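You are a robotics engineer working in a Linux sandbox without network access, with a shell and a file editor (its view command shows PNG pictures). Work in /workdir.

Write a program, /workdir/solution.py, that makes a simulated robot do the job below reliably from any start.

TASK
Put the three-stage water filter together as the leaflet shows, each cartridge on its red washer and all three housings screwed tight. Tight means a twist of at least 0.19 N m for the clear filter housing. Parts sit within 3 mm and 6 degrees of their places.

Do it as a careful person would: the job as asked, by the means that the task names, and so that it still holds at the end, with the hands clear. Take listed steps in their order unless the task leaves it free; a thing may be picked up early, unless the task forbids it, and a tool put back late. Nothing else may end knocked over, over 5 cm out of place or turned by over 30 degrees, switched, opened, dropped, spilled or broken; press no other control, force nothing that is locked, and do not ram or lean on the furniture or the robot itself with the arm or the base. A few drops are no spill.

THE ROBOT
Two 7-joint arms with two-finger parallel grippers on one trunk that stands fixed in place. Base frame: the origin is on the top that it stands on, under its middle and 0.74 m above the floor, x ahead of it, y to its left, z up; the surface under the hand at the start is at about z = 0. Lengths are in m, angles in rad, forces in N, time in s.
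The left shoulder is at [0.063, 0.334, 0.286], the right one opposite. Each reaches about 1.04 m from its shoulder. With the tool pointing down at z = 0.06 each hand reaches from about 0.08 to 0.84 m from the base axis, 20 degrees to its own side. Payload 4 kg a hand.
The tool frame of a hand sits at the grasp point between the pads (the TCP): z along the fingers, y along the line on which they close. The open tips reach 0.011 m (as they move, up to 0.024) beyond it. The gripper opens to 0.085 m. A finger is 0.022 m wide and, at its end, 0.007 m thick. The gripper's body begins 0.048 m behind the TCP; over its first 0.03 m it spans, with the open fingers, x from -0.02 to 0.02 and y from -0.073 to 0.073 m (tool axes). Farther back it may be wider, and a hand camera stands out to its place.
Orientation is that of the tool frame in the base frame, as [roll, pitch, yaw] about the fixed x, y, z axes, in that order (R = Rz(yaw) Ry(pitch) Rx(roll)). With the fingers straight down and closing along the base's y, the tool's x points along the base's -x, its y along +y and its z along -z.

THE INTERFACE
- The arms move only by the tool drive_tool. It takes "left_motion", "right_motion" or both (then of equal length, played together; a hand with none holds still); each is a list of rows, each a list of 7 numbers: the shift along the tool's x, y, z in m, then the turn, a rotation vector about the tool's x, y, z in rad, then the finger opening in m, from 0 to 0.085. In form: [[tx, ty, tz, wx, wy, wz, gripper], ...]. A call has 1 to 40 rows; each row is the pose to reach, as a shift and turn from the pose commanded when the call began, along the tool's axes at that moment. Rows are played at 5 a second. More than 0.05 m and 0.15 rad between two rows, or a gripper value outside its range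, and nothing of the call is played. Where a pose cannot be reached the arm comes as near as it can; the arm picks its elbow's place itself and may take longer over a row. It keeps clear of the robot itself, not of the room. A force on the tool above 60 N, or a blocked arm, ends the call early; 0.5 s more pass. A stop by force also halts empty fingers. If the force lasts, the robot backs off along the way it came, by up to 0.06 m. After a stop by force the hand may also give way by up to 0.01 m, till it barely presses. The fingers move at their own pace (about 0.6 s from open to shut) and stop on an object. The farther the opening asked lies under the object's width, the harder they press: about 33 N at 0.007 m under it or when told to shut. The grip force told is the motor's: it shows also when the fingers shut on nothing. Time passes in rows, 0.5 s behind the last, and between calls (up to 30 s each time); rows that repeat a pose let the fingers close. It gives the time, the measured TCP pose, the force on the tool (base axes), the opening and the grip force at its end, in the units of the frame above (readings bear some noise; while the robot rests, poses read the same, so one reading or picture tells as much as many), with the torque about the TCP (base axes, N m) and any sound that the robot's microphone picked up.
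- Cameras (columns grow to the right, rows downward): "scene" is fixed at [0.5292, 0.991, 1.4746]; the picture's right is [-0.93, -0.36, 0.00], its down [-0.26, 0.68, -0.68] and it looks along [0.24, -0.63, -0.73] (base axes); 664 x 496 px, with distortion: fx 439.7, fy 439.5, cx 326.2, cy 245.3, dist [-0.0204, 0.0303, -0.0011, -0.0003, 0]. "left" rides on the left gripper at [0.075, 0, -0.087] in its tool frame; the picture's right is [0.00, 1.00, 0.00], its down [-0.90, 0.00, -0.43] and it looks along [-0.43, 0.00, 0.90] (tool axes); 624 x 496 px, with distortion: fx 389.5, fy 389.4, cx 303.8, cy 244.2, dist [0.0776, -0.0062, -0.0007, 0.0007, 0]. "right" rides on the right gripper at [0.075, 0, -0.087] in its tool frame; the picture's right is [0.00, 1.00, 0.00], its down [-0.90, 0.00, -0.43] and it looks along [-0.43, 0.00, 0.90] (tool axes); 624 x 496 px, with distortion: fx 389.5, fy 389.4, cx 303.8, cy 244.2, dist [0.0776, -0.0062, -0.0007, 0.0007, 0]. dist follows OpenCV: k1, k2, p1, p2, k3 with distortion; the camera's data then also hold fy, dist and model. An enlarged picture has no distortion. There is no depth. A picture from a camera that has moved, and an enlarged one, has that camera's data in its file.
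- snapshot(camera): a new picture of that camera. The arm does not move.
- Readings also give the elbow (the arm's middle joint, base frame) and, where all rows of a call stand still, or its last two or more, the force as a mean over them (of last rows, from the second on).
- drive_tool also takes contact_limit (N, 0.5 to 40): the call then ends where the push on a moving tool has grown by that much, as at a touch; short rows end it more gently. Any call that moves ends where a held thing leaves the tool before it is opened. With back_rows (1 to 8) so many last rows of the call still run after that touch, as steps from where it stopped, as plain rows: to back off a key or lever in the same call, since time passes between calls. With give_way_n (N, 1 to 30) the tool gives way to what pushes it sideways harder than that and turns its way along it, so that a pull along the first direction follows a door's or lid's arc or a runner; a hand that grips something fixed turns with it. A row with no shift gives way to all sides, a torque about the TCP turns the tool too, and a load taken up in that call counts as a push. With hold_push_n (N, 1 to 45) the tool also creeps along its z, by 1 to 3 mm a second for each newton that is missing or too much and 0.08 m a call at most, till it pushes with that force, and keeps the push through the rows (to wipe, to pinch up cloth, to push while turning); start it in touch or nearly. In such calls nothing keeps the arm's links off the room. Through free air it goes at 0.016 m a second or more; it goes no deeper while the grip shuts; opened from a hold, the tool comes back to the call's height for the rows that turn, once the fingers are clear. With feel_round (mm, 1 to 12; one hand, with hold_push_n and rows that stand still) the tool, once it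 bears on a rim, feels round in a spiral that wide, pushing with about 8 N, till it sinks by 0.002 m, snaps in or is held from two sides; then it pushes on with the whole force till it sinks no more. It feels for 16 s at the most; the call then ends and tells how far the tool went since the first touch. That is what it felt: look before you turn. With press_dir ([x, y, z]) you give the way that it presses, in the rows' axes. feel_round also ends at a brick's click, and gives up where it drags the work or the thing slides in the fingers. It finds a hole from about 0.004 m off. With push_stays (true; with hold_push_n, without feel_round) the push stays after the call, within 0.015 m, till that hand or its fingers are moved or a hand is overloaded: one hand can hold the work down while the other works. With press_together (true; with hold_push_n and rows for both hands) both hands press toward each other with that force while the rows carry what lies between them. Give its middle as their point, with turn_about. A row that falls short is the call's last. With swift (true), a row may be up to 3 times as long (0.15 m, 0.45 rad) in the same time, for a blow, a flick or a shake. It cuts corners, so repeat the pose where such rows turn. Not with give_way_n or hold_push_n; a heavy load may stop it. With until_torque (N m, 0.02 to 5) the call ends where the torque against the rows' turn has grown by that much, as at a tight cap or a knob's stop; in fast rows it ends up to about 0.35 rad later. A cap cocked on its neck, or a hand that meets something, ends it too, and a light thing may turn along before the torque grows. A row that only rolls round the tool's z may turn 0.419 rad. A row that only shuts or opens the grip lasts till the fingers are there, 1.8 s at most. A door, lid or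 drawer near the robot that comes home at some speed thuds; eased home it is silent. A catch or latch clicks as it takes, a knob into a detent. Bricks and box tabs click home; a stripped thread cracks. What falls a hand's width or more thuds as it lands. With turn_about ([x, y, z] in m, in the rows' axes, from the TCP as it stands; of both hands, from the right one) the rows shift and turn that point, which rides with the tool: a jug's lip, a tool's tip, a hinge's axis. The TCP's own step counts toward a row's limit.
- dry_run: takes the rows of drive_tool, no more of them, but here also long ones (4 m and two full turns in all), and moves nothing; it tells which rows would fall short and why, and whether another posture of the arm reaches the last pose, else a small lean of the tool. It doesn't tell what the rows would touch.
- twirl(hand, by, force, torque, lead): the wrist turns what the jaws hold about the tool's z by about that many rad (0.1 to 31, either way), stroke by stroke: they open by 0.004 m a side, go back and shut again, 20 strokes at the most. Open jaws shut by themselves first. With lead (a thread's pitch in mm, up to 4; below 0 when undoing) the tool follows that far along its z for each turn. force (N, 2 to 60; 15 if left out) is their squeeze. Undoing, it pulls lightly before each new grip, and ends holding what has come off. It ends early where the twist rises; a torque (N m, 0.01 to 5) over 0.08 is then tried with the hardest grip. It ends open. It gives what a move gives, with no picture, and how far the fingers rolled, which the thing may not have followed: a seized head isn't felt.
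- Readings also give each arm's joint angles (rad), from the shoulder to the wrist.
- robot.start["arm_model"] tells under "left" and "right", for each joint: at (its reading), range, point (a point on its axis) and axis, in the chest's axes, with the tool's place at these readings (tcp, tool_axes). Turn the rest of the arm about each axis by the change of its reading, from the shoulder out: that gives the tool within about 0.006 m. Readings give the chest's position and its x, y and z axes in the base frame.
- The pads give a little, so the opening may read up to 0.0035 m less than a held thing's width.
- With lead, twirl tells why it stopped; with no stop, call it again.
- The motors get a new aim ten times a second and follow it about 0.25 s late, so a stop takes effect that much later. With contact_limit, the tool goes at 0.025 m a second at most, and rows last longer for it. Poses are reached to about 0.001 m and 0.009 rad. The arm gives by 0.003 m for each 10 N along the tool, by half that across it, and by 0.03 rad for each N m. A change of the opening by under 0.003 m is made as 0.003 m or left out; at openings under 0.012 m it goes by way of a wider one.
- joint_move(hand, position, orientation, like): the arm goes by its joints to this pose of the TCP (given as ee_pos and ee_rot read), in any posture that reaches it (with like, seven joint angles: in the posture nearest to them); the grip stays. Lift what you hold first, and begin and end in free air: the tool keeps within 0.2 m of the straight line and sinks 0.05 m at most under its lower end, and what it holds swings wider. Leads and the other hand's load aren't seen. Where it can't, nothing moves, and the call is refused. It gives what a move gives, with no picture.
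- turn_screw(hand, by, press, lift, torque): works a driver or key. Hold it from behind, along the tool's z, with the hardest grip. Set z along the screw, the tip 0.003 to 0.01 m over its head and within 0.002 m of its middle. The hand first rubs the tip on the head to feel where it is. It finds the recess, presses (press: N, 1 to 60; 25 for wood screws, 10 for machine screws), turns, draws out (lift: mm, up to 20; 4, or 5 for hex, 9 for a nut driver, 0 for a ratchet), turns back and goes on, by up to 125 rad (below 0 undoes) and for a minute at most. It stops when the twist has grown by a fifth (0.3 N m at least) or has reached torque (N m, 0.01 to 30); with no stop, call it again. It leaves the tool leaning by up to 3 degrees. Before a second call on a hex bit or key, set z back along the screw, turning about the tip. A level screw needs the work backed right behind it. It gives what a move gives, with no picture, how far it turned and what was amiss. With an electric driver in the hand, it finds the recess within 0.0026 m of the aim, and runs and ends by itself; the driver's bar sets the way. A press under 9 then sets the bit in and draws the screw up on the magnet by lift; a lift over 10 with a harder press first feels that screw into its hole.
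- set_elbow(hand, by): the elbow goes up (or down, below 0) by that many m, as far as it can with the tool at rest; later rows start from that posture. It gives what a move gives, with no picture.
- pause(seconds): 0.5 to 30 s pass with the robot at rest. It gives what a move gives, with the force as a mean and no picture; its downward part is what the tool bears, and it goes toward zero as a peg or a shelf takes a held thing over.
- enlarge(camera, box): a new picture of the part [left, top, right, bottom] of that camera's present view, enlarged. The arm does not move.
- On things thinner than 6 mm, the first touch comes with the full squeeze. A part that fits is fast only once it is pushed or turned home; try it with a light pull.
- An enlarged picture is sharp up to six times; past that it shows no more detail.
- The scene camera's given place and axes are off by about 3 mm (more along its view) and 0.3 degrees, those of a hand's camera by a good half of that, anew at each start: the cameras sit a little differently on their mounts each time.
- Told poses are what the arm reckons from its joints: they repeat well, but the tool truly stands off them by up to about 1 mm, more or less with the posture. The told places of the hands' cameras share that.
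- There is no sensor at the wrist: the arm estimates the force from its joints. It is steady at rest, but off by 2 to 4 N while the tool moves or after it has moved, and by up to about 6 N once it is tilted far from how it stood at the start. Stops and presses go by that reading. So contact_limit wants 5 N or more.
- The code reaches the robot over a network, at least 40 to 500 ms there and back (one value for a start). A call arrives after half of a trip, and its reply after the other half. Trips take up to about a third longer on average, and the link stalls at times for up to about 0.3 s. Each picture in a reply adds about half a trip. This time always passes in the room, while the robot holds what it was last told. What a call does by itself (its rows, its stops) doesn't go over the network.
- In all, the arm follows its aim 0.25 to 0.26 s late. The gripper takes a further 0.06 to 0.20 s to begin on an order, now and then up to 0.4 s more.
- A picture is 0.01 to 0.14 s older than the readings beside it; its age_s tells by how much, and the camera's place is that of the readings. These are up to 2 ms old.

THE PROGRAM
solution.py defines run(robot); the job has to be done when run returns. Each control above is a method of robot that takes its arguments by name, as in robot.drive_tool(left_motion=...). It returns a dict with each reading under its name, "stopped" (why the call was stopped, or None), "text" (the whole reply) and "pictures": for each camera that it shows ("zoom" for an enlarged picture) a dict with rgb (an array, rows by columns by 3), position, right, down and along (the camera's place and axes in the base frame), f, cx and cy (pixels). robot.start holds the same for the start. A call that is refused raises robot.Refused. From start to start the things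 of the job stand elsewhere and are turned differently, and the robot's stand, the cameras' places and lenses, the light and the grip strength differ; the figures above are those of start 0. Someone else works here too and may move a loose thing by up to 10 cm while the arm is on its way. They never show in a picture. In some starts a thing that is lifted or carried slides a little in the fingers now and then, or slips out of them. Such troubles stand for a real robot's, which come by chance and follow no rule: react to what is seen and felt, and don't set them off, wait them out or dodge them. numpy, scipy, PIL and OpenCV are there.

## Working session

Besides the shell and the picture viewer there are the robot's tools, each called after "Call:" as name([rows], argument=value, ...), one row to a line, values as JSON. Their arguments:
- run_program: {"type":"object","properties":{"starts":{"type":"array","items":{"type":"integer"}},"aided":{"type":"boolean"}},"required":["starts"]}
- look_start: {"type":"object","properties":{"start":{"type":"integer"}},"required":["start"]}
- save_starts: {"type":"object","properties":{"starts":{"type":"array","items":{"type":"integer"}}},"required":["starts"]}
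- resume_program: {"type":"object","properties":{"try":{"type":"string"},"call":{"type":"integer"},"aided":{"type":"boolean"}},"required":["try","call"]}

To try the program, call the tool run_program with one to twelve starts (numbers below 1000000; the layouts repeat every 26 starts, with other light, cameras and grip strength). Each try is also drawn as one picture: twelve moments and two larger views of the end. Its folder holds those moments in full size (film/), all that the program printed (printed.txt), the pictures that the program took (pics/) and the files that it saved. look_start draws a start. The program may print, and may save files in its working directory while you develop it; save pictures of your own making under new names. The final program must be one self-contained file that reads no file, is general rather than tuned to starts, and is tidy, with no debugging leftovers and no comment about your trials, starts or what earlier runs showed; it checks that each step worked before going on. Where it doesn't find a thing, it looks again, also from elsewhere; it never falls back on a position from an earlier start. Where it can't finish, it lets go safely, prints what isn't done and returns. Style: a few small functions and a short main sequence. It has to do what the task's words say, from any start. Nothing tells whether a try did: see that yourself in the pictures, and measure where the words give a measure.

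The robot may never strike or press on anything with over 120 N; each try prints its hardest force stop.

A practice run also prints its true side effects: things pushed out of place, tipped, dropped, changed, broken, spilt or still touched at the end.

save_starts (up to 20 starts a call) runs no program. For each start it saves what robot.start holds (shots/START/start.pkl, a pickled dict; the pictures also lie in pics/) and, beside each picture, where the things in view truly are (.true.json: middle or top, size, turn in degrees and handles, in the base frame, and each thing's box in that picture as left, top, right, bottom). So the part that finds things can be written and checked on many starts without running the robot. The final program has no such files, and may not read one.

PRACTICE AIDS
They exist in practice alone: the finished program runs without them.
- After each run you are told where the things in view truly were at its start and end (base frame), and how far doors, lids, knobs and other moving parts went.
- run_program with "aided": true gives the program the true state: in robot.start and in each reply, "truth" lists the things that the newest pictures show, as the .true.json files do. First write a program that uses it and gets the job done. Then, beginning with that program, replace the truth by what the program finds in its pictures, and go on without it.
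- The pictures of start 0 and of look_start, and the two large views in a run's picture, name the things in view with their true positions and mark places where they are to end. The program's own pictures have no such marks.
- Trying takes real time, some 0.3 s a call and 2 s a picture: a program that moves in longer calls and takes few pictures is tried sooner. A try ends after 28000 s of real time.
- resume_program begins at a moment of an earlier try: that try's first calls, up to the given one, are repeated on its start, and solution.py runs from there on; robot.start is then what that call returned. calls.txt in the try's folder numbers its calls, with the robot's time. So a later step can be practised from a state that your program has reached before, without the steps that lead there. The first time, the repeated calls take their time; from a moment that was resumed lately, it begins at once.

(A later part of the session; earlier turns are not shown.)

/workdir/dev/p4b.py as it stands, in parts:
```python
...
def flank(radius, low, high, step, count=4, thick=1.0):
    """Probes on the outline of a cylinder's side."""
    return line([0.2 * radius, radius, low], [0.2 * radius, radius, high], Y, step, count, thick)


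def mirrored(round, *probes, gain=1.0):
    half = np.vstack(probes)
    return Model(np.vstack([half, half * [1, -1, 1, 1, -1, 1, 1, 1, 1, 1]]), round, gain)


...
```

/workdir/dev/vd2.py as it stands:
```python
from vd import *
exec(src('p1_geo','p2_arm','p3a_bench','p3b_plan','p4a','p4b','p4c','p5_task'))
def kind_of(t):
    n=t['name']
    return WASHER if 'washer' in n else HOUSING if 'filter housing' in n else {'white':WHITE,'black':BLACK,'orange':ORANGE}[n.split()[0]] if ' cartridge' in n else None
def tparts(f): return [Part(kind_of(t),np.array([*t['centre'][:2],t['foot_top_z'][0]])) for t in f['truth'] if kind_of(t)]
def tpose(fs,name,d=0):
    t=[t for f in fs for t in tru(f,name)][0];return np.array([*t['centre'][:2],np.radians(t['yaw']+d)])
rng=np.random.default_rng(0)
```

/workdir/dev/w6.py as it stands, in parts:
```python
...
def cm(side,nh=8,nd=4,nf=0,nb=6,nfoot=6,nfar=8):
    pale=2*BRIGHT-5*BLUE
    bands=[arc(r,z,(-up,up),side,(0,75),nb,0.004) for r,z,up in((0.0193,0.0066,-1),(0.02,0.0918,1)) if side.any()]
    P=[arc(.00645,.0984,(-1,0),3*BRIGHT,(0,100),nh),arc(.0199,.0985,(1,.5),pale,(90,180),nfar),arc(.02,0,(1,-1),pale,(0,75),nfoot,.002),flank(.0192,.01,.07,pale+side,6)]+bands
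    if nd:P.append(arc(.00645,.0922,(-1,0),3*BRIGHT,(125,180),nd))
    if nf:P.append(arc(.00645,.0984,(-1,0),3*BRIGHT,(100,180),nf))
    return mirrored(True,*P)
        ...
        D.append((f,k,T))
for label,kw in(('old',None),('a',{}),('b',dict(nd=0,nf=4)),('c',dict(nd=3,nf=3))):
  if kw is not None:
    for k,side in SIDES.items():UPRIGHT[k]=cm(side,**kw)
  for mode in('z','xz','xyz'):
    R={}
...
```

View /workdir/view/m.png

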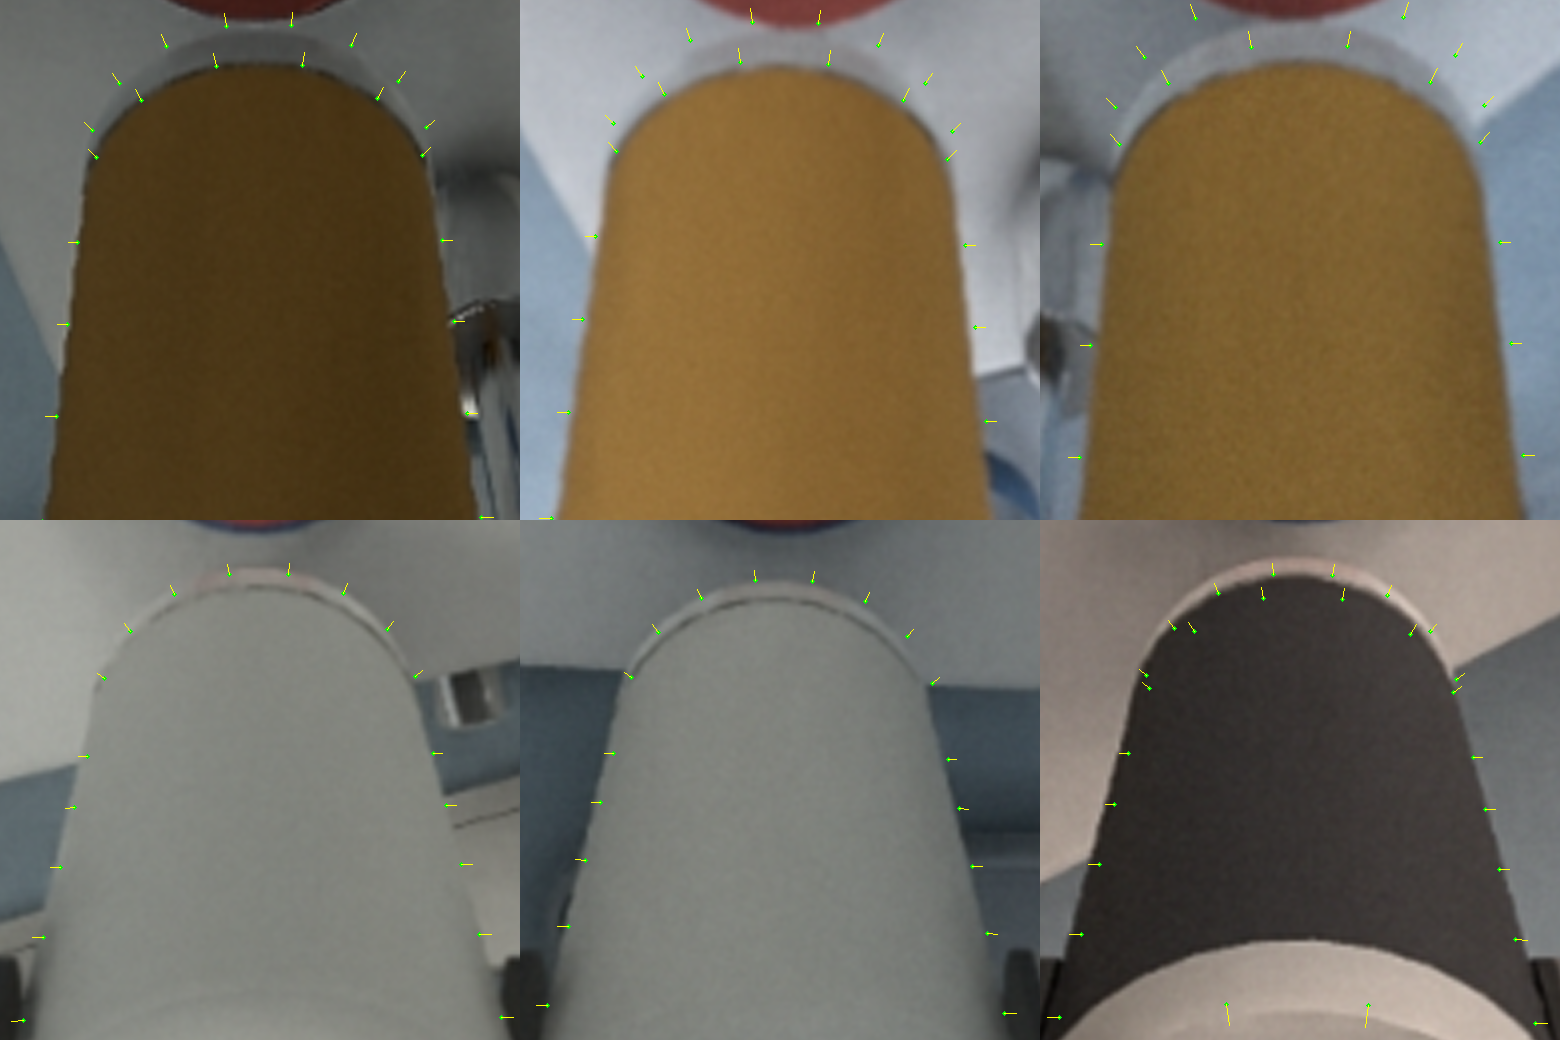

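```bash
cd /workdir/dev; python3 - <<'E'
s=open('w6.py').read()
a=s.index('def cm');b=s.index('D=[]')
s=s[:a]+'''def cm(side,nh=8,nf=4,nb=6,nfoot=6,nfar=8,rf=.0192,top=.0984,hr=.00645,wf=(1,-1)):
    pale=2*BRIGHT-5*BLUE
    bands=[arc(r,z,(-up,up),side,(0,75),nb,0.004) for r,z,up in((0.0193,0.0066,-1),(0.02,0.0918,1))] if side.any() else [arc(.02,0,wf,pale,(0,75),nfoot,.002)]
    P=[arc(hr,top,(-1,0),3*BRIGHT,(0,100),nh),arc(.0199,top,(1,.5),pale,(90,180),nfar),flank(rf,.01,.07,pale+side,6)]+bands
    if nf:P.append(arc(hr,top,(-1,0),3*BRIGHT,(100,180),nf))
    return mirrored(True,*P)
'''+s[b:]
s=s.replace("(('old',None),('a',{}),('b',dict(nd=0,nf=4)),('c',dict(nd=3,nf=3)))","(('a',{}),('b',dict(nh=12,nf=6,rf=.0194)),('c',dict(nfar=12,nfoot=10,rf=.0196)))").replace("for mode in('z','xz','xyz')","for mode in('xz',)")
open('w6.py','w').write(s)
E
python3 w6.py
```

```text
    orange cartridge 4 [3.99 0.  ] [ 0.73 -0.02  0.42]
a xz white mean [1.54 1.48 0.49 1.11 0.65] std [0.67 0.73 0.44 0.85] max [3.22 3.53 1.59 3.39] min 0.41
a xz black mean [0.68 0.4  0.17 0.53 0.79] std [0.55 0.45 0.47 0.56] max [1.96 1.08 1.59 1.63] min 0.69
a xz orang mean [0.39 0.44 0.11 0.29 0.83] std [0.53 0.62 0.35 0.6 ] max [1.71 1.51 0.75 1.58] min 0.74
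    orange cartridge 4 [3.99 0.  ] [ 0.58 -0.02  0.32]
b xz white mean [1.3  1.25 0.45 0.91 0.67] std [0.63 0.7  0.44 0.78] max [2.81 3.33 1.54 3.03] min 0.48
b xz black mean [0.45 0.14 0.11 0.35 0.79] std [0.63 0.47 0.46 0.58] max [1.82 0.95 1.6  1.57] min 0.67
b xz orang mean [0.24 0.33 0.1  0.15 0.83] std [0.52 0.6  0.35 0.62] max [1.49 1.4  0.77 1.52] min 0.74
    orange cartridge 4 [3.92 0.  ] [ 0.35 -0.02  0.28]
c xz white mean [1.12 1.03 0.37 0.79 0.6 ] std [0.86 1.05 0.56 0.85] max [3.29 4.63 2.07 3.38] min 0.34
c xz black mean [ 0.1  -0.47 -0.05  0.14  0.75] std [0.91 1.59 0.62 0.67] max [2.78 6.33 1.88 1.48] min 0.64
c xz orang mean [ 0.1   0.32  0.14 -0.03  0.79] std [0.52 0.61 0.37 0.59] max [1.24 1.48 0.82 1.41] min 0.69
```

```bash
cd /workdir/dev; ls -la; cat build.sh; wc -l p*.py; cat p1_geo.py p2_arm.py
```

```text
total 360
drwxr-xr-x 3 agent agent  4096 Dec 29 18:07 .
drwxr-xr-x 8 agent agent  4096 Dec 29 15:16 ..
-rw-r--r-- 1 agent agent  3287 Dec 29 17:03 aid.py
-rwxr-xr-x 1 agent agent   166 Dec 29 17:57 build.sh
-rw-r--r-- 1 agent agent  4940 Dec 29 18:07 cal.py
-rw-r--r-- 1 agent agent  1370 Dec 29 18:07 cal2.py
-rw-r--r-- 1 agent agent  1206 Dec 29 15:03 cam.py
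-rw-r--r-- 1 agent agent   419 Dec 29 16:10 data.py
-rw-r--r-- 1 agent agent   767 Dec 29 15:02 e1.py
-rw-r--r-- 1 agent agent  1189 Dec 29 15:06 e2.py
-rw-r--r-- 1 agent agent   623 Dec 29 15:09 e3.py
-rw-r--r-- 1 agent agent   559 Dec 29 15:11 e4.py
-rw-r--r-- 1 agent agent   248 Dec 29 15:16 e5.py
-rw-r--r-- 1 agent agent   223 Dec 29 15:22 e6.py
-rw-r--r-- 1 agent agent   591 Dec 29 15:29 e7.py
-rw-r--r-- 1 agent agent  1530 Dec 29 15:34 e8.py
-rw-r--r-- 1 agent agent   530 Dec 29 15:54 e9.py
-rw-r--r-- 1 agent agent  1092 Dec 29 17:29 g1.py
-rw-r--r-- 1 agent agent   847 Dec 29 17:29 g2.py
-rw-r--r-- 1 agent agent  1414 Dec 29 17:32 g3.py
-rw-r--r-- 1 agent agent  4152 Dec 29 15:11 kin.py
-rw-r--r-- 1 agent agent 60326 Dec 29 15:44 layouts.pkl
-rw-r--r-- 1 agent agent   754 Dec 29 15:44 layouts.py
-rw-r--r-- 1 agent agent  2069 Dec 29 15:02 lib0.py
-rw-r--r-- 1 agent agent  3232 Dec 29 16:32 mock.py
-rw-r--r-- 1 agent agent   742 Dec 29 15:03 mont.py
drwxr-xr-x 2 agent agent  4096 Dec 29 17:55 old
-rw-r--r-- 1 agent agent  6000 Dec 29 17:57 p1_geo.py
-rw-r--r-- 1 agent agent  7409 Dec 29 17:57 p2_arm.py
-rw-r--r-- 1 agent agent  3153 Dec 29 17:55 p3a_bench.py
-rw-r--r-- 1 agent agent  9194 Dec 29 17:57 p3b_plan.py
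-rw-r--r-- 1 agent agent  2880 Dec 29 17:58 p4a.py
-rw-r--r-- 1 agent agent  6893 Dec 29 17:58 p4b.py
-rw-r--r-- 1 agent agent  5218 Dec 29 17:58 p4c.py
-rw-r--r-- 1 agent agent  9966 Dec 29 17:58 p5_task.py
-rwxr-xr-x 1 agent agent   229 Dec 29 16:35 par.sh
-rw-r--r-- 1 agent agent   265 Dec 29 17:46 s1.py
-rw-r--r-- 1 agent agent  2334 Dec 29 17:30 shifts.pkl
-rw-r--r-- 1 agent agent   452 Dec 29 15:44 t1.py
-rw-r--r-- 1 agent agent  1731 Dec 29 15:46 t2.py
-rw-r--r-- 1 agent agent  2090 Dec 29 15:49 t3.py
-rw-r--r-- 1 agent agent   444 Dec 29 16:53 t4.py
-rw-r--r-- 1 agent agent   630 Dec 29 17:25 t5.py
-rw-r--r-- 1 agent agent   540 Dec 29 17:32 v1.py
-rw-r--r-- 1 agent agent  1841 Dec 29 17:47 v10.py
-rw-r--r-- 1 agent agent   767 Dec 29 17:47 v11.py
-rw-r--r-- 1 agent agent   441 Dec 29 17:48 v12.py
-rw-r--r-- 1 agent agent   302 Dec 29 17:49 v13.py
-rw-r--r-- 1 agent agent  2070 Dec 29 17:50 v14.py
-rw-r--r-- 1 agent agent   911 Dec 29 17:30 v2.py
-rw-r--r-- 1 agent agent  1205 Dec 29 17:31 v3.py
-rw-r--r-- 1 agent agent  1385 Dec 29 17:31 v4.py
-rw-r--r-- 1 agent agent  1565 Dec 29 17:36 v5.py
-rw-r--r-- 1 agent agent  1407 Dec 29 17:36 v6.py
-rw-r--r-- 1 agent agent  2033 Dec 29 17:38 v7.py
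-rw-r--r-- 1 agent agent  1180 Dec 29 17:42 v8.py
-rw-r--r-- 1 agent agent  1238 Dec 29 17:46 v9.py
-rw-r--r-- 1 agent agent  2009 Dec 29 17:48 vd.py
-rw-r--r-- 1 agent agent   579 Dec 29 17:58 vd2.py
-rw-r--r-- 1 agent agent   615 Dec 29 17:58 w1.py
-rw-r--r-- 1 agent agent  2000 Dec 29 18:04 w2.py
-rw-r--r-- 1 agent agent   501 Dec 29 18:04 w3.py
-rw-r--r-- 1 agent agent  1036 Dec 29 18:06 w4.py
-rw-r--r-- 1 agent agent   400 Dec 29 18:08 w5.py
-rw-r--r-- 1 agent agent  1915 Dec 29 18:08 w6.py
#!/bin/bash
cd /workdir/dev; cat p1_geo.py p2_arm.py p3a_bench.py p3b_plan.py p4a.py p4b.py p4c.py p5_task.py "$@" > /workdir/solution.py; wc -l /workdir/solution.py
  146 p1_geo.py
  138 p2_arm.py
   57 p3a_bench.py
  171 p3b_plan.py
   56 p4a.py
  111 p4b.py
   95 p4c.py
  230 p5_task.py
 1004 total
"""Assembles the three-stage water filter: washers, cartridges, then the housings, screwed tight."""
from collections import namedtuple
from dataclasses import dataclass, field, replace
from itertools import product

import cv2
import numpy as np
from scipy.spatial.transform import Rotation

X, Y, UP = np.eye(3)
LEVEL = np.array([X, Y])

# Sizes in m. A part sits on its socket with its foot at the height `seat`, and waits at `rest`; it clears all that
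# is there `entry` higher up. It is gripped `depth` under its top and `pad` from the fingertips, which come down `play` wider.
Kind = namedtuple("Kind", "name radius height seat rest entry depth pad play", defaults=[0.0] * 5)
WASHER = Kind("washer", 0.020, 0.005, 0.052, 0.013, 0.035, 0.0025, 0.004, 0.010)
WHITE, BLACK, ORANGE = (Kind(colour + " cartridge", 0.020, 0.100, 0.057, 0.004, 0.028, 0.015, 0.015, 0.018)
                        for colour in ("white", "black", "orange"))
HOUSING = Kind("housing", 0.028, 0.122, 0.049, 0.004, 0.123, 0.015, 0.015, 0.018)
SOCKET = Kind("socket", 0.024, 0.032, 0.040)
SOCKETS = (-0.110, -0.025, 0.060)  # the stages, along the base from its middle toward the tap
BASE_TOP, PITCH, THREAD = 0.040, 0.003, 3 * 2 * np.pi
# The leaflet's steps, as (kind, stage)
STEPS = [(WASHER, 0), (WASHER, 1), (WASHER, 2), (WHITE, 0), (BLACK, 1), (ORANGE, 2), (HOUSING, 2), (HOUSING, 1), (HOUSING, 0)]


class Trouble(Exception):
    """A step did not work out."""


# ---------------------------------------------------------------- geometry

def unit(v):
    return v / np.linalg.norm(v, axis=-1, keepdims=True)


def turn(axis, angles):
    return Rotation.from_rotvec(np.multiply.outer(np.asarray(angles, float), axis)).as_matrix()


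def leaning(axis, start=UP):
    """The least turn that takes the direction `start` to this axis."""
    return Rotation.align_vectors([axis], [start])[0].as_matrix()


def heading(v):
    return np.arctan2(v[1], v[0])


def downward(yaw, tilt=0.0):
    """Tool axes with the fingers down and the camera's side facing `yaw`; `tilt` leans the wrist to that side."""
    return turn(UP, yaw) @ np.diag([1.0, -1.0, -1.0]) @ turn(Y, -tilt)


def circle(radius, z, count):
    a = np.arange(count) * 2 * np.pi / count
    return np.column_stack([radius * np.cos(a), radius * np.sin(a), np.full(count, z)])


def placed(pose, points):
    """Points of a thing that stands on the table at (x, y, yaw), in the robot's frame."""
    return points @ turn(UP, pose[2]).T + [pose[0], pose[1], 0]


def cylinder(a, b, radius):
    """A solid, given as its function of distance."""
    a, b = np.asarray(a, float), np.asarray(b, float)
    axis, half = unit(b - a), np.linalg.norm(b - a) / 2

    def distance(points):
        offset = points - (a + b) / 2
        along = offset @ axis
        side = np.sqrt(np.maximum((offset ** 2).sum(-1) - along ** 2, 0)) - radius
        end = np.abs(along) - half
        return np.hypot(np.maximum(side, 0), np.maximum(end, 0)) + np.minimum(np.maximum(side, end), 0)
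    return distance


def block(faces, pose=(0, 0, 0)):
    """A convex solid from faces (outward normal, offset), standing at (x, y, yaw)."""
    faces = np.array(faces, float)
    normals = faces[:, :3] @ turn(UP, pose[2]).T
    return lambda points: ((points - [pose[0], pose[1], 0]) @ normals.T - faces[:, 3]).max(-1)


def box(low, high, pose):
    return block(np.column_stack([np.vstack([np.eye(3), -np.eye(3)]), np.append(high, np.negative(low))]), pose)


def tip_reach(opening):
    """How far the fingertips stand beyond the TCP."""
    return 0.024 - 0.0575 + np.sqrt(0.0575 ** 2 - (opening / 2 - 0.006) ** 2)


def finger_points(opening):
    """Points on one finger and its links, in tool axes."""
    y, tip = opening / 2, tip_reach(opening)
    profile = [(0.011, y, tip), (0.011, y + 0.007, tip), (0.011, y + 0.013, tip - 0.008), (0.011, y + 0.013, tip - 0.022),
               (0.014, y + 0.014, tip - 0.035), (0.014, y + 0.033, tip - 0.042), (0.019, y, tip - 0.055),
               (0.012, y / 2 + 0.051, tip / 2 - 0.05), (0.012, 0.070, -0.065)]
    return np.array([(a * x, y, z) for x, y, z in profile for a in (-1, 0, 1)])


def hand_points(opening):
    """Points on the gripper and its camera, in tool axes."""
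    half = np.vstack([finger_points(opening), [(x, 0.070, -0.083) for x in (-0.012, 0.012)],
                      [(x, 0.014, z) for x, z in ((0.05, -0.105), (0.064, -0.09), (0.089, -0.078), (0.1, -0.1))],
                      [(x, y, -0.137) for x in (0.05, 0.08) for y in (0.016, 0.047)]])
    return np.vstack([half, half * [1, -1, 1], circle(0.038, -0.098, 10), circle(0.038, -0.14, 10)])


@dataclass(eq=False)
class Part:
    """A part's pose, and how well it showed there."""
    kind: Kind
    foot: np.ndarray
    axis: np.ndarray = field(default_factory=UP.copy)
    score: float = 0.0

    @property
    def middle(self):
        return self.foot + self.kind.height / 2 * self.axis

    @property
    def at_rest(self):
        return self.foot[2] == self.kind.rest

    @property
    def lying(self):
        return self.axis[2] < 0.7

    def solid(self):
        return cylinder(self.foot, self.foot + self.kind.height * self.axis, self.kind.radius)

    def points(self, margin=0.0):
        heights = np.linspace(-margin, self.kind.height + margin, 2 + int(self.kind.height / 0.05))
        return self.foot + np.vstack([circle(self.kind.radius + margin, z, 12) for z in heights]) @ leaning(self.axis).T

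    def grasp_place(self, axes, depth):
        """Where the TCP is when the hand, turned to `axes`, grips it so far under its top."""
        return self.foot + (self.kind.height - depth) * self.axis - (tip_reach(2 * self.kind.radius) - self.kind.pad) * axes[:, 2]

    def carry(self, p, axes, target):
        """Where the tool pose (p, axes) goes when it moves with this part to the target's pose."""
        rotation = leaning(target.axis, self.axis)
        return target.foot + rotation @ (p - self.foot), rotation @ axes


# ---------------------------------------------------------------- the arms

LINK_RADIUS, WIDE = 0.05, 0.085
SWIVELS = np.radians(np.arange(-75, 76, 15))


def euler_zyz(axes):
    """Both sets of z, y, z joint angles that give these axes."""
    a = np.arctan2(axes[:, 1, 2], axes[:, 0, 2])
    b = np.arccos(np.clip(axes[:, 2, 2], -1, 1))
    c = np.arctan2(axes[:, 2, 1], -axes[:, 2, 0])
    return np.column_stack([a, b, c]), np.column_stack([a - np.copysign(np.pi, a), -b, c - np.copysign(np.pi, c)])


class Arm:
    """One arm: its kinematics, its last readings and its moves."""

    def __init__(self, robot, side):
        self.robot, self.side, self.outward = robot, side, Y if side == "left" else -Y
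        model, chest = robot.start["arm_model"][side], np.array(robot.start["chest position"])
        self.joints = list(zip(np.array(model["point"]) + chest, unit(np.array(model["axis"])), model["at"]))
        self.tool = np.array(model["tcp"]) + chest, np.array(model["tool_axes"]).T
        self.low, self.high = np.array(model["range"]).T
        points, axes, tcp, tool = (v[0] for v in self.forward(np.zeros(7)))
        self.signs, self.stretched = np.sign(axes.sum(1)), tool
        self.shoulder = np.append(points[0, :2], points[1, 2])
        self.lengths = np.diff([*points[[1, 3, 5], 2], tcp[2]])
        self.opening, self.load, self.other, self.camera = WIDE, None, None, None
        self.note(robot.start)

    def note(self, reply):
        """Takes over the readings of a reply; gives the reason if the call was stopped."""
        self.p = np.array(reply[self.side + "_ee_pos"])
        self.axes = Rotation.from_euler("xyz", reply[self.side + "_ee_rot"]).as_matrix()
        self.q = np.array(reply[self.side + "_joint angles"])
        self.width, self.twist = reply[self.side + "_width"], reply[self.side + "_wrist_torque"][2]
        return reply["stopped"]

    def forward(self, q):
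        """Joint points, joint axes, TCP and tool axes for rows of joint angles."""
        q = np.atleast_2d(q)
        rotation, shift, points, axes = np.tile(np.eye(3), (len(q), 1, 1)), np.zeros((len(q), 3)), [], []
        for (point, axis, at), angles in zip(self.joints, q.T):
            points.append(rotation @ point + shift)
            axes.append(rotation @ axis)
            rotation = rotation @ turn(axis, angles - at)
            shift = points[-1] - rotation @ point
        return np.stack(points, 1), np.stack(axes, 1), rotation @ self.tool[0] + shift, rotation @ self.tool[1]

    def postures(self, p, axes):
        """Rough joint angles for a tool pose, for each swing of the elbow; out of range where it is too far or near."""
        upper, fore, hand = self.lengths
        wrist = p - hand * axes[:, 2] - self.shoulder
        d = np.linalg.norm(wrist)
        bend = np.arccos(np.clip((d * d - upper ** 2 - fore ** 2) / (2 * upper * fore), -1, 1))
        lift = np.arctan2(fore * np.sin(bend), upper + fore * np.cos(bend))
        shoulder = turn(wrist / d, SWIVELS) @ turn(UP, heading(wrist)) @ turn(Y, np.arccos(wrist[2] / d) - lift)
        rest = (shoulder @ turn(Y, bend)).transpose(0, 2, 1) @ axes @ self.stretched.T
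        return self.signs * np.vstack([np.column_stack([a, np.full(len(a), bend), b])
                                       for a, b in product(euler_zyz(shoulder), euler_zyz(rest))])

    def follow(self, q, p, axes):
        """The joint angles near q that give a tool pose exactly."""
        for _ in range(4):
            points, hinges, tcp, tool = (v[0] for v in self.forward(q))
            error = np.append(p - tcp, Rotation.from_matrix(axes @ tool.T).as_rotvec())
            jacobian = np.hstack([np.cross(hinges, tcp - points), hinges])
            q = q + jacobian @ np.linalg.solve(jacobian.T @ jacobian + 1e-4 * np.eye(6), error)
        return q

    def slack(self, q):
        """How far the joints are from their ends, and the elbow from being stretched."""
        return np.minimum(np.minimum(q - self.low, self.high - q).min(-1), q[..., 3] - 0.35)

    def link_points(self, q):
        points, _, tcp, tool = self.forward(q)
        elbow, wrist = points[:, 3], points[:, 5]
        return np.stack([self.shoulder + s * (elbow - self.shoulder) for s in (0.75, 1)]
                        + [elbow + s * (wrist - elbow) for s in (0.25, 0.5, 0.75, 1)]
                        + [tcp - s * tool[:, :, 2] for s in (0.25, 0.2)], 1)

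    def body(self):
        return np.vstack([hand_points(self.width), *([self.load.points()] if self.load else [])])

    def hold(self, part):
        """Notes how a part sits between the fingers, which centre it."""
        self.load = Part(part.kind, (part.foot - self.p) @ self.axes * [1, 0, 1], unit(part.axis @ self.axes * [1, 0, 1]))

    def held(self):
        return Part(self.load.kind, self.p + self.axes @ self.load.foot, self.axes @ self.load.axis)

    def holds(self, kind):
        return self.opening < self.width - 0.003 and abs(self.width - 2 * kind.radius) < 0.006

    def column(self):
        return cylinder(self.shoulder * [1, 1, 0], self.shoulder + 0.05 * UP, LINK_RADIUS + 0.012)

    def solids(self, q):
        points, _, tcp, _ = (v[0] for v in self.forward(q))
        links = [(self.shoulder, points[3], LINK_RADIUS), (points[3], points[5], LINK_RADIUS), (points[5], tcp, 0.085)]
        return [self.column()] + [cylinder(a - 0.04 * unit(b - a), b + 0.04 * unit(b - a), r + 0.012) for a, b, r in links]

    def look(self):
        picture = self.robot.snapshot(camera=self.side)["pictures"][self.side]
        self.camera = self.camera or Camera(picture, self.p, self.axes)
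        return View(self.camera, picture["rgb"], self.p, self.axes, self.width)

    def drive(self, rows, **limits):
        rows = [[float(v) for v in row] for row in rows]
        return self.note(self.robot.drive_tool(**{self.side + "_motion": rows}, **limits))

    def slide(self, p, axes=None, step=0.03, **limits):
        """Moves the tool in a straight line; gives the reason if it was stopped."""
        shift = self.axes.T @ (p - self.p)
        twist = np.zeros(3) if axes is None else Rotation.from_matrix(self.axes.T @ axes).as_rotvec()
        count = int(np.clip(np.ceil(max(np.linalg.norm(shift) / step, np.linalg.norm(twist) / 0.12)), 1, 40))
        return self.drive([[*shift * i / count, *twist * i / count, self.opening] for i in range(1, count + 1)], **limits)

    def grip(self, opening):
        self.opening = opening
        return self.drive([[0] * 6 + [opening]])

    def roll(self, angle, axis=UP, step=0.4, lead=0.0, **limits):
        """Turns the tool about one of its own directions, advancing along that by `lead` a turn."""
        angles = np.linspace(0, angle, 2 + int(abs(angle) / step))[1:]
        return self.drive([[*a * lead / (2 * np.pi) * axis, *a * axis, self.opening] for a in angles], **limits)

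    def swing(self, q):
        """Goes to a posture by the joints; gives the reason if it was stopped."""
        _, _, p, axes = (v[0] for v in self.forward(q))
        orientation = Rotation.from_matrix(axes).as_euler("xyz")
        try:
            return self.note(self.robot.joint_move(hand=self.side, position=p.tolist(),
                                                   orientation=orientation.tolist(), like=q.tolist()))
        except self.robot.Refused as refusal:
            return f"refused: {refusal}"
```

```bash
cd /workdir/dev; cat p3a_bench.py p3b_plan.py
```

```text
# ---------------------------------------------------------------- what stands where

MAST = [cylinder([0.02, 0, 0], [0.02, 0, 0.1], 0.065), cylinder([0.005, 0, 0.08], [-0.165, 0, 0.85], 0.03)]
PLATE = np.array(list(product((-0.16, 0.16), (-0.055, 0.055), (0, BASE_TOP))))
LEAFLET = np.array([(x, y, z) for x, z in ((0.1, 0), (-0.1, 0), (-0.05, 0.27)) for y in (-0.215, 0.215)])


def beyond(point, direction):
    """The room past a point, which the robot has not looked at; it may use a little more beside its shoulders."""
    normal, offset = -direction, -point @ direction
    return [block([[*normal, offset - 0.04]]), block([[*normal, offset], [-1, 0, 0, -0.18]])]


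@dataclass
class Bench:
    """What the robot knows of the table."""
    base: np.ndarray = None  # (x, y, yaw)
    leaflet: np.ndarray = None  # (x, y, yaw)
    loose: list = field(default_factory=list)
    homes: list = field(default_factory=list)  # the parts as they waited on their trays
    bumps: list = field(default_factory=list)  # solids where a fingertip met something unseen
    fitted: list = field(default_factory=list)  # the steps that are done
    tight: list = field(default_factory=list)  # the stages that are screwed down

    def seated(self, kind, stage):
        return Part(kind, placed(self.base, np.array([SOCKETS[stage], 0, kind.seat])))

    def stack(self, stage):
        """The socket of a stage and what is fitted on it."""
        return [self.seated(kind, stage) for kind, s in [(SOCKET, stage)] + self.fitted if s == stage]

    def limits(self):
        """The room past the two trays."""
        housings, others = (np.mean([home.foot for home in self.homes if (home.kind is HOUSING) == flag], 0) * [1, 1, 0]
                            for flag in (True, False))
        row = unit(others - housings)
        return beyond(others + 0.24 * row, row) + beyond(housings - 0.33 * row, -row)

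    def furniture(self):
        leaflet = [[0, 1, 0, 0.215], [0, -1, 0, 0.215], [0.876, 0, 0.483, 0.089], [-0.985, 0, 0.171, 0.1], [0, 0, 1, 0.27]]
        return MAST + [box(PLATE[0], PLATE[-1], self.base), box([0.125, -0.063, 0], [0.139, 0.028, 0.213], self.base),
                       block(leaflet, self.leaflet)]

    def solids(self, *handled):
        """The table and all else to keep clear of, but for these parts and the stacks that they stand on."""
        stacks = [stack for stack in map(self.stack, range(3))
                  if all(np.linalg.norm((part.foot - stack[0].foot)[:2]) > 0.015 for part in handled)]
        parts = [part for part in sum(stacks, self.loose) if part not in handled]
        return [block([[0, 0, 1, 0]])] + self.furniture() + self.limits() + self.bumps + [part.solid() for part in parts]

    def free_homes(self, part):
        """Where a part may be set down, the nearest place first."""
        places = [Part(part.kind, home.foot) for home in self.homes if home.kind.rest == part.kind.rest]
        free = [place for place in places if min(solid(place.points()).min() for solid in self.solids(part)[1:]) > 0.004]
        return sorted(free, key=lambda place: np.linalg.norm(place.foot - part.foot))


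# ---------------------------------------------------------------- planning

YAWS = np.radians(np.arange(0, 360, 15))
TILTS = np.radians([0, 10, -10, 20, -20, 30, -30, -40])
LYING_TILTS = np.radians([45, -45, 60, -60, -75, -90])
LIFT, STROKE_OPENING = 0.12, 0.066
Stance = namedtuple("Stance", "cost p axes q")  # the tool's pose at the work, and the posture from which it comes there
Plan = namedtuple("Plan", "arm part target pick put")


def gaps(arm, q, solids):
    """For each posture and solid, the gap to the arm, its hand and its load."""
    _, _, p, axes = arm.forward(q)
    links, riders = arm.link_points(q), p[:, None] + arm.body() @ axes.transpose(0, 2, 1)
    return np.column_stack([np.minimum(solid(links).min(1) - LINK_RADIUS, solid(riders).min(1)) for solid in solids])


def route(arm, goal, solids):
    """Postures that lead from the present one to the goal in straight, free joint moves; none if none are found."""
    need = np.minimum(0.025, gaps(arm, np.array([arm.q, goal]), solids).min(0) - 0.003)

    def free(a, b):
        q = np.linspace(a, b, 3 + int(np.abs(b - a) @ [30, 30, 20, 20, 12, 12, 4]))
        return all((gaps(arm, part, solids) >= need).all() for part in (q[::6], q))

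    def shortened(path):
        last = next(i for i in range(len(path) - 1, 0, -1) if i == 1 or free(path[0], path[i]))
        return [path[last]] + (shortened(path[last:]) if last < len(path) - 1 else [])

    if free(arm.q, goal):
        return [goal]
    random, trees = np.random.default_rng(0), ([[arm.q]], [[goal]])
    vias = arm.q + random.random((1500, 1)) * (goal - arm.q) + random.normal(0, np.linspace(0.1, 0.8, 1500)[:, None], (1500, 7))
    for via in vias[(arm.slack(vias) > 0.05) & (gaps(arm, vias, solids) >= need).all(1)]:
        nearest = [min(tree, key=lambda path: np.linalg.norm(path[-1] - via)) for tree in trees]
        joined = [free(path[-1], via) for path in nearest]
        if all(joined):
            return shortened(nearest[0] + [via] + nearest[1][::-1])
        if any(joined):
            trees[joined[1]].append(nearest[joined[1]] + [via])
    return []


def travel(arm, goal, solids):
    """Takes the arm along a free route, in pieces short enough for joint_move to run them straight."""
    start, ends = arm.q, route(arm, goal, solids + [arm.column()] + arm.other.solids(arm.other.q))
    if not ends:
        raise Trouble(f"no free way for the {arm.side} arm")
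    for end in ends:
        pieces = int(np.ceil(max(np.abs(end - start)[:6].max(), 1e-3) / 0.9))
        for q in np.linspace(start, end, pieces + 1)[1:]:
            stopped = arm.swing(q)
            if stopped:
                raise Trouble(f"the {arm.side} arm was stopped on its way ({stopped})")
        start = end


def make_room(arm, postures, solids):
    """Takes the other arm up and out of the space that this one is about to sweep."""
    idle, options = arm.other, []
    swept = [solid for a, b in zip([arm.q] + postures, postures) for q in np.linspace(a, b, 3) for solid in arm.solids(q)]
    if gaps(idle, idle.q, swept).min() > 0.08:
        return
    for x, y, yaw in product((0.25, 0.4, 0.52), (0.12, 0.25, 0.4, 0.55, 0.66), YAWS[::6]):
        stance = best_stance(idle, [(x * X + y * idle.outward + 0.4 * UP, downward(yaw))], solids, idle.q)
        if stance and gaps(idle, stance.q, solids).min() > 0.01:
            options.append((stance.cost - 20 * min(gaps(idle, stance.q, swept).min(), 0.15), stance.q))
    for _, q in sorted(options, key=lambda option: option[0])[:6]:
        if route(idle, q, solids + [idle.column()] + arm.solids(arm.q)):
            return travel(idle, q, solids)


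def best_stance(arm, poses, solids, near):
    """The best way for the arm to pass through these tool poses; None if there is none."""
    q = np.array([arm.postures(p, axes) for p, axes in poses])
    slack = np.minimum(arm.slack(q).min(0), np.abs(q[..., 5]).min(0) + 0.1)
    steady = (np.abs(np.diff(q[..., :6], axis=0)) < 0.9).all((0, 2)) & (np.abs(np.diff(q[..., 6], axis=0)) < 2).all(0)
    usable = np.flatnonzero((slack > 0.06) & steady)
    if not len(usable):
        return None
    links = arm.link_points(q[:, usable].reshape(-1, 7)).reshape(len(poses), len(usable), -1, 3)
    gap = np.min([solid(links).min((0, 2)) for solid in solids + [arm.other.column()]], 0) - LINK_RADIUS
    cost = (6 * np.maximum(0.35 - slack[usable], 0) + 30 * np.maximum(0.05 - gap, 0) + 0.4 * np.abs(SWIVELS[usable % len(SWIVELS)])
            + 2 * np.maximum(np.abs(q[0, usable, 2]) - 1.3, 0) + np.abs(q[0, usable] - near) @ [0.1, 0.1, 0.1, 0.1, 0.1, 0.1, 0.05]
            + np.where(gap > 0.01, 0, np.inf))
    best = cost.argmin()
    return Stance(cost[best], *poses[-1], q[0, usable[best]]) if gap[best] > 0.01 else None


def clearance(points, solids):
    return min(solid(points).min() for solid in solids)


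def from_above(kind, axes):
    return [LIFT * UP]


def past_camera(kind, axes):
    """Shifts from a part's seat that lead to where the camera sees the socket past, or through, the part in the hand."""
    side = unit(axes[:, 0] * [1, 1, 0])
    aside = 0 if kind is HOUSING else 0.038 + 0.045 * axes[:, 2] @ side
    return [(kind.entry + rise) * UP - aside * side for rise in (0.04, 0)]


def work_stance(arm, part, grasp, way, solids, near):
    """The best stance for holding a part at its pose with a grasp (tilt, depth), coming by way(kind, axes)."""
    hand, outline, stances = hand_points(2 * part.kind.radius + part.kind.play), part.points(), []
    for axes in leaning(part.axis) @ downward(YAWS + heading(part.axis), grasp[0]):
        if abs(axes[2, 1]) > 0.1 or axes[2, 2] > 0.1:
            continue
        p, shifts = part.grasp_place(axes, grasp[1]), way(part.kind, axes)
        fingers = p + hand @ axes.T
        off_ground = fingers + np.outer(np.clip(outline[:, 2].min() + 0.012 - fingers[:, 2], 0, 0.016), UP)
        gap = min([clearance(off_ground, solids + [arm.column(), arm.other.column()])]
                  + [clearance(np.vstack([fingers, outline]) + shift, solids) for shift in shifts])
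        stance = gap > 0.003 and best_stance(arm, [(p + shift, axes) for shift in [*shifts, 0]], solids, near)
        if stance:
            stances.append(stance._replace(cost=stance.cost + 150 * max(0.012 - gap, 0) + 10 * max(0.04 - gap, 0)))
    return min(stances, key=lambda stance: stance.cost, default=None)


def grasps(part):
    """The ways to grip a part, as (tilt against its axis, depth under its top)."""
    if part.lying:
        return product(LYING_TILTS, part.kind.height * np.array([0.2, 0.33, 0.46]))
    return product(TILTS[:3] if part.kind is WASHER and not part.at_rest else TILTS, [part.kind.depth])


def plan_move(arms, bench, part, target, way):
    """The best arm and stances for taking a part to a target with one grasp; None if there are none."""
    lowest, best = np.inf, None
    for grasp, arm in product(grasps(part), arms):
        extra = 3 * abs(grasp[0])
        pick = extra < lowest and work_stance(arm, part, grasp, from_above, bench.solids(part), arm.q)
        put = pick and extra + pick.cost < lowest and work_stance(arm, target, grasp, way, bench.solids(part, target), pick.q)
        if put and extra + pick.cost + put.cost < lowest:
            lowest, best = extra + pick.cost + put.cost, Plan(arm, part, target, pick, put)
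    return best


def plan_fit(arms, bench, seat):
    """A plan that takes a part to its seat or else, as a toppled one needs, to a free place on its tray."""
    parts = sorted((part for part in bench.loose if part.kind is seat.kind),
                   key=lambda part: (not part.at_rest, np.linalg.norm(part.foot - seat.foot)))
    moves = [(part, seat, past_camera) for part in parts if not part.lying]
    moves += [(part, home, from_above) for part in parts[::-1] for home in bench.free_homes(part)]
    for move in moves:
        plan = plan_move(arms, bench, *move)
        if plan:
            return plan
    raise Trouble(f"neither arm can take the {seat.kind.name} to its socket")


def plan_strokes(arms, bench, housing):
    """The arm that screws a housing down, the angle of its strokes and the stance at which they begin."""
    solids, columns, options = bench.solids(housing), [arm.column() for arm in arms], []
    p = housing.grasp_place(downward(0), HOUSING.depth)
    for tilt in TILTS[:3]:
        gap = np.array([clearance(p + hand_points(STROKE_OPENING) @ axes.T, solids + columns) for axes in downward(YAWS, tilt)])
        for arm, steps, first in product(arms, (10, 8, 6, 4), range(len(YAWS))):
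            sweep = first - np.arange(steps + 1)
            poses = [(p + rise * UP, downward(YAWS[i], tilt)) for rise, i in [(0.055, first), *product([0], sweep[::2])]]
            stance = gap[sweep].min() > 0.003 and best_stance(arm, poses, solids, arm.q)
            if stance:
                cost = stance.cost + 8 / steps + 150 * max(0.007 - gap[sweep].min(), 0)
                options.append((cost, arm, steps * YAWS[1], stance._replace(axes=poses[0][1])))
        if options:
            return min(options, key=lambda option: option[0])[1:]
    raise Trouble("neither arm can turn the housing")
```

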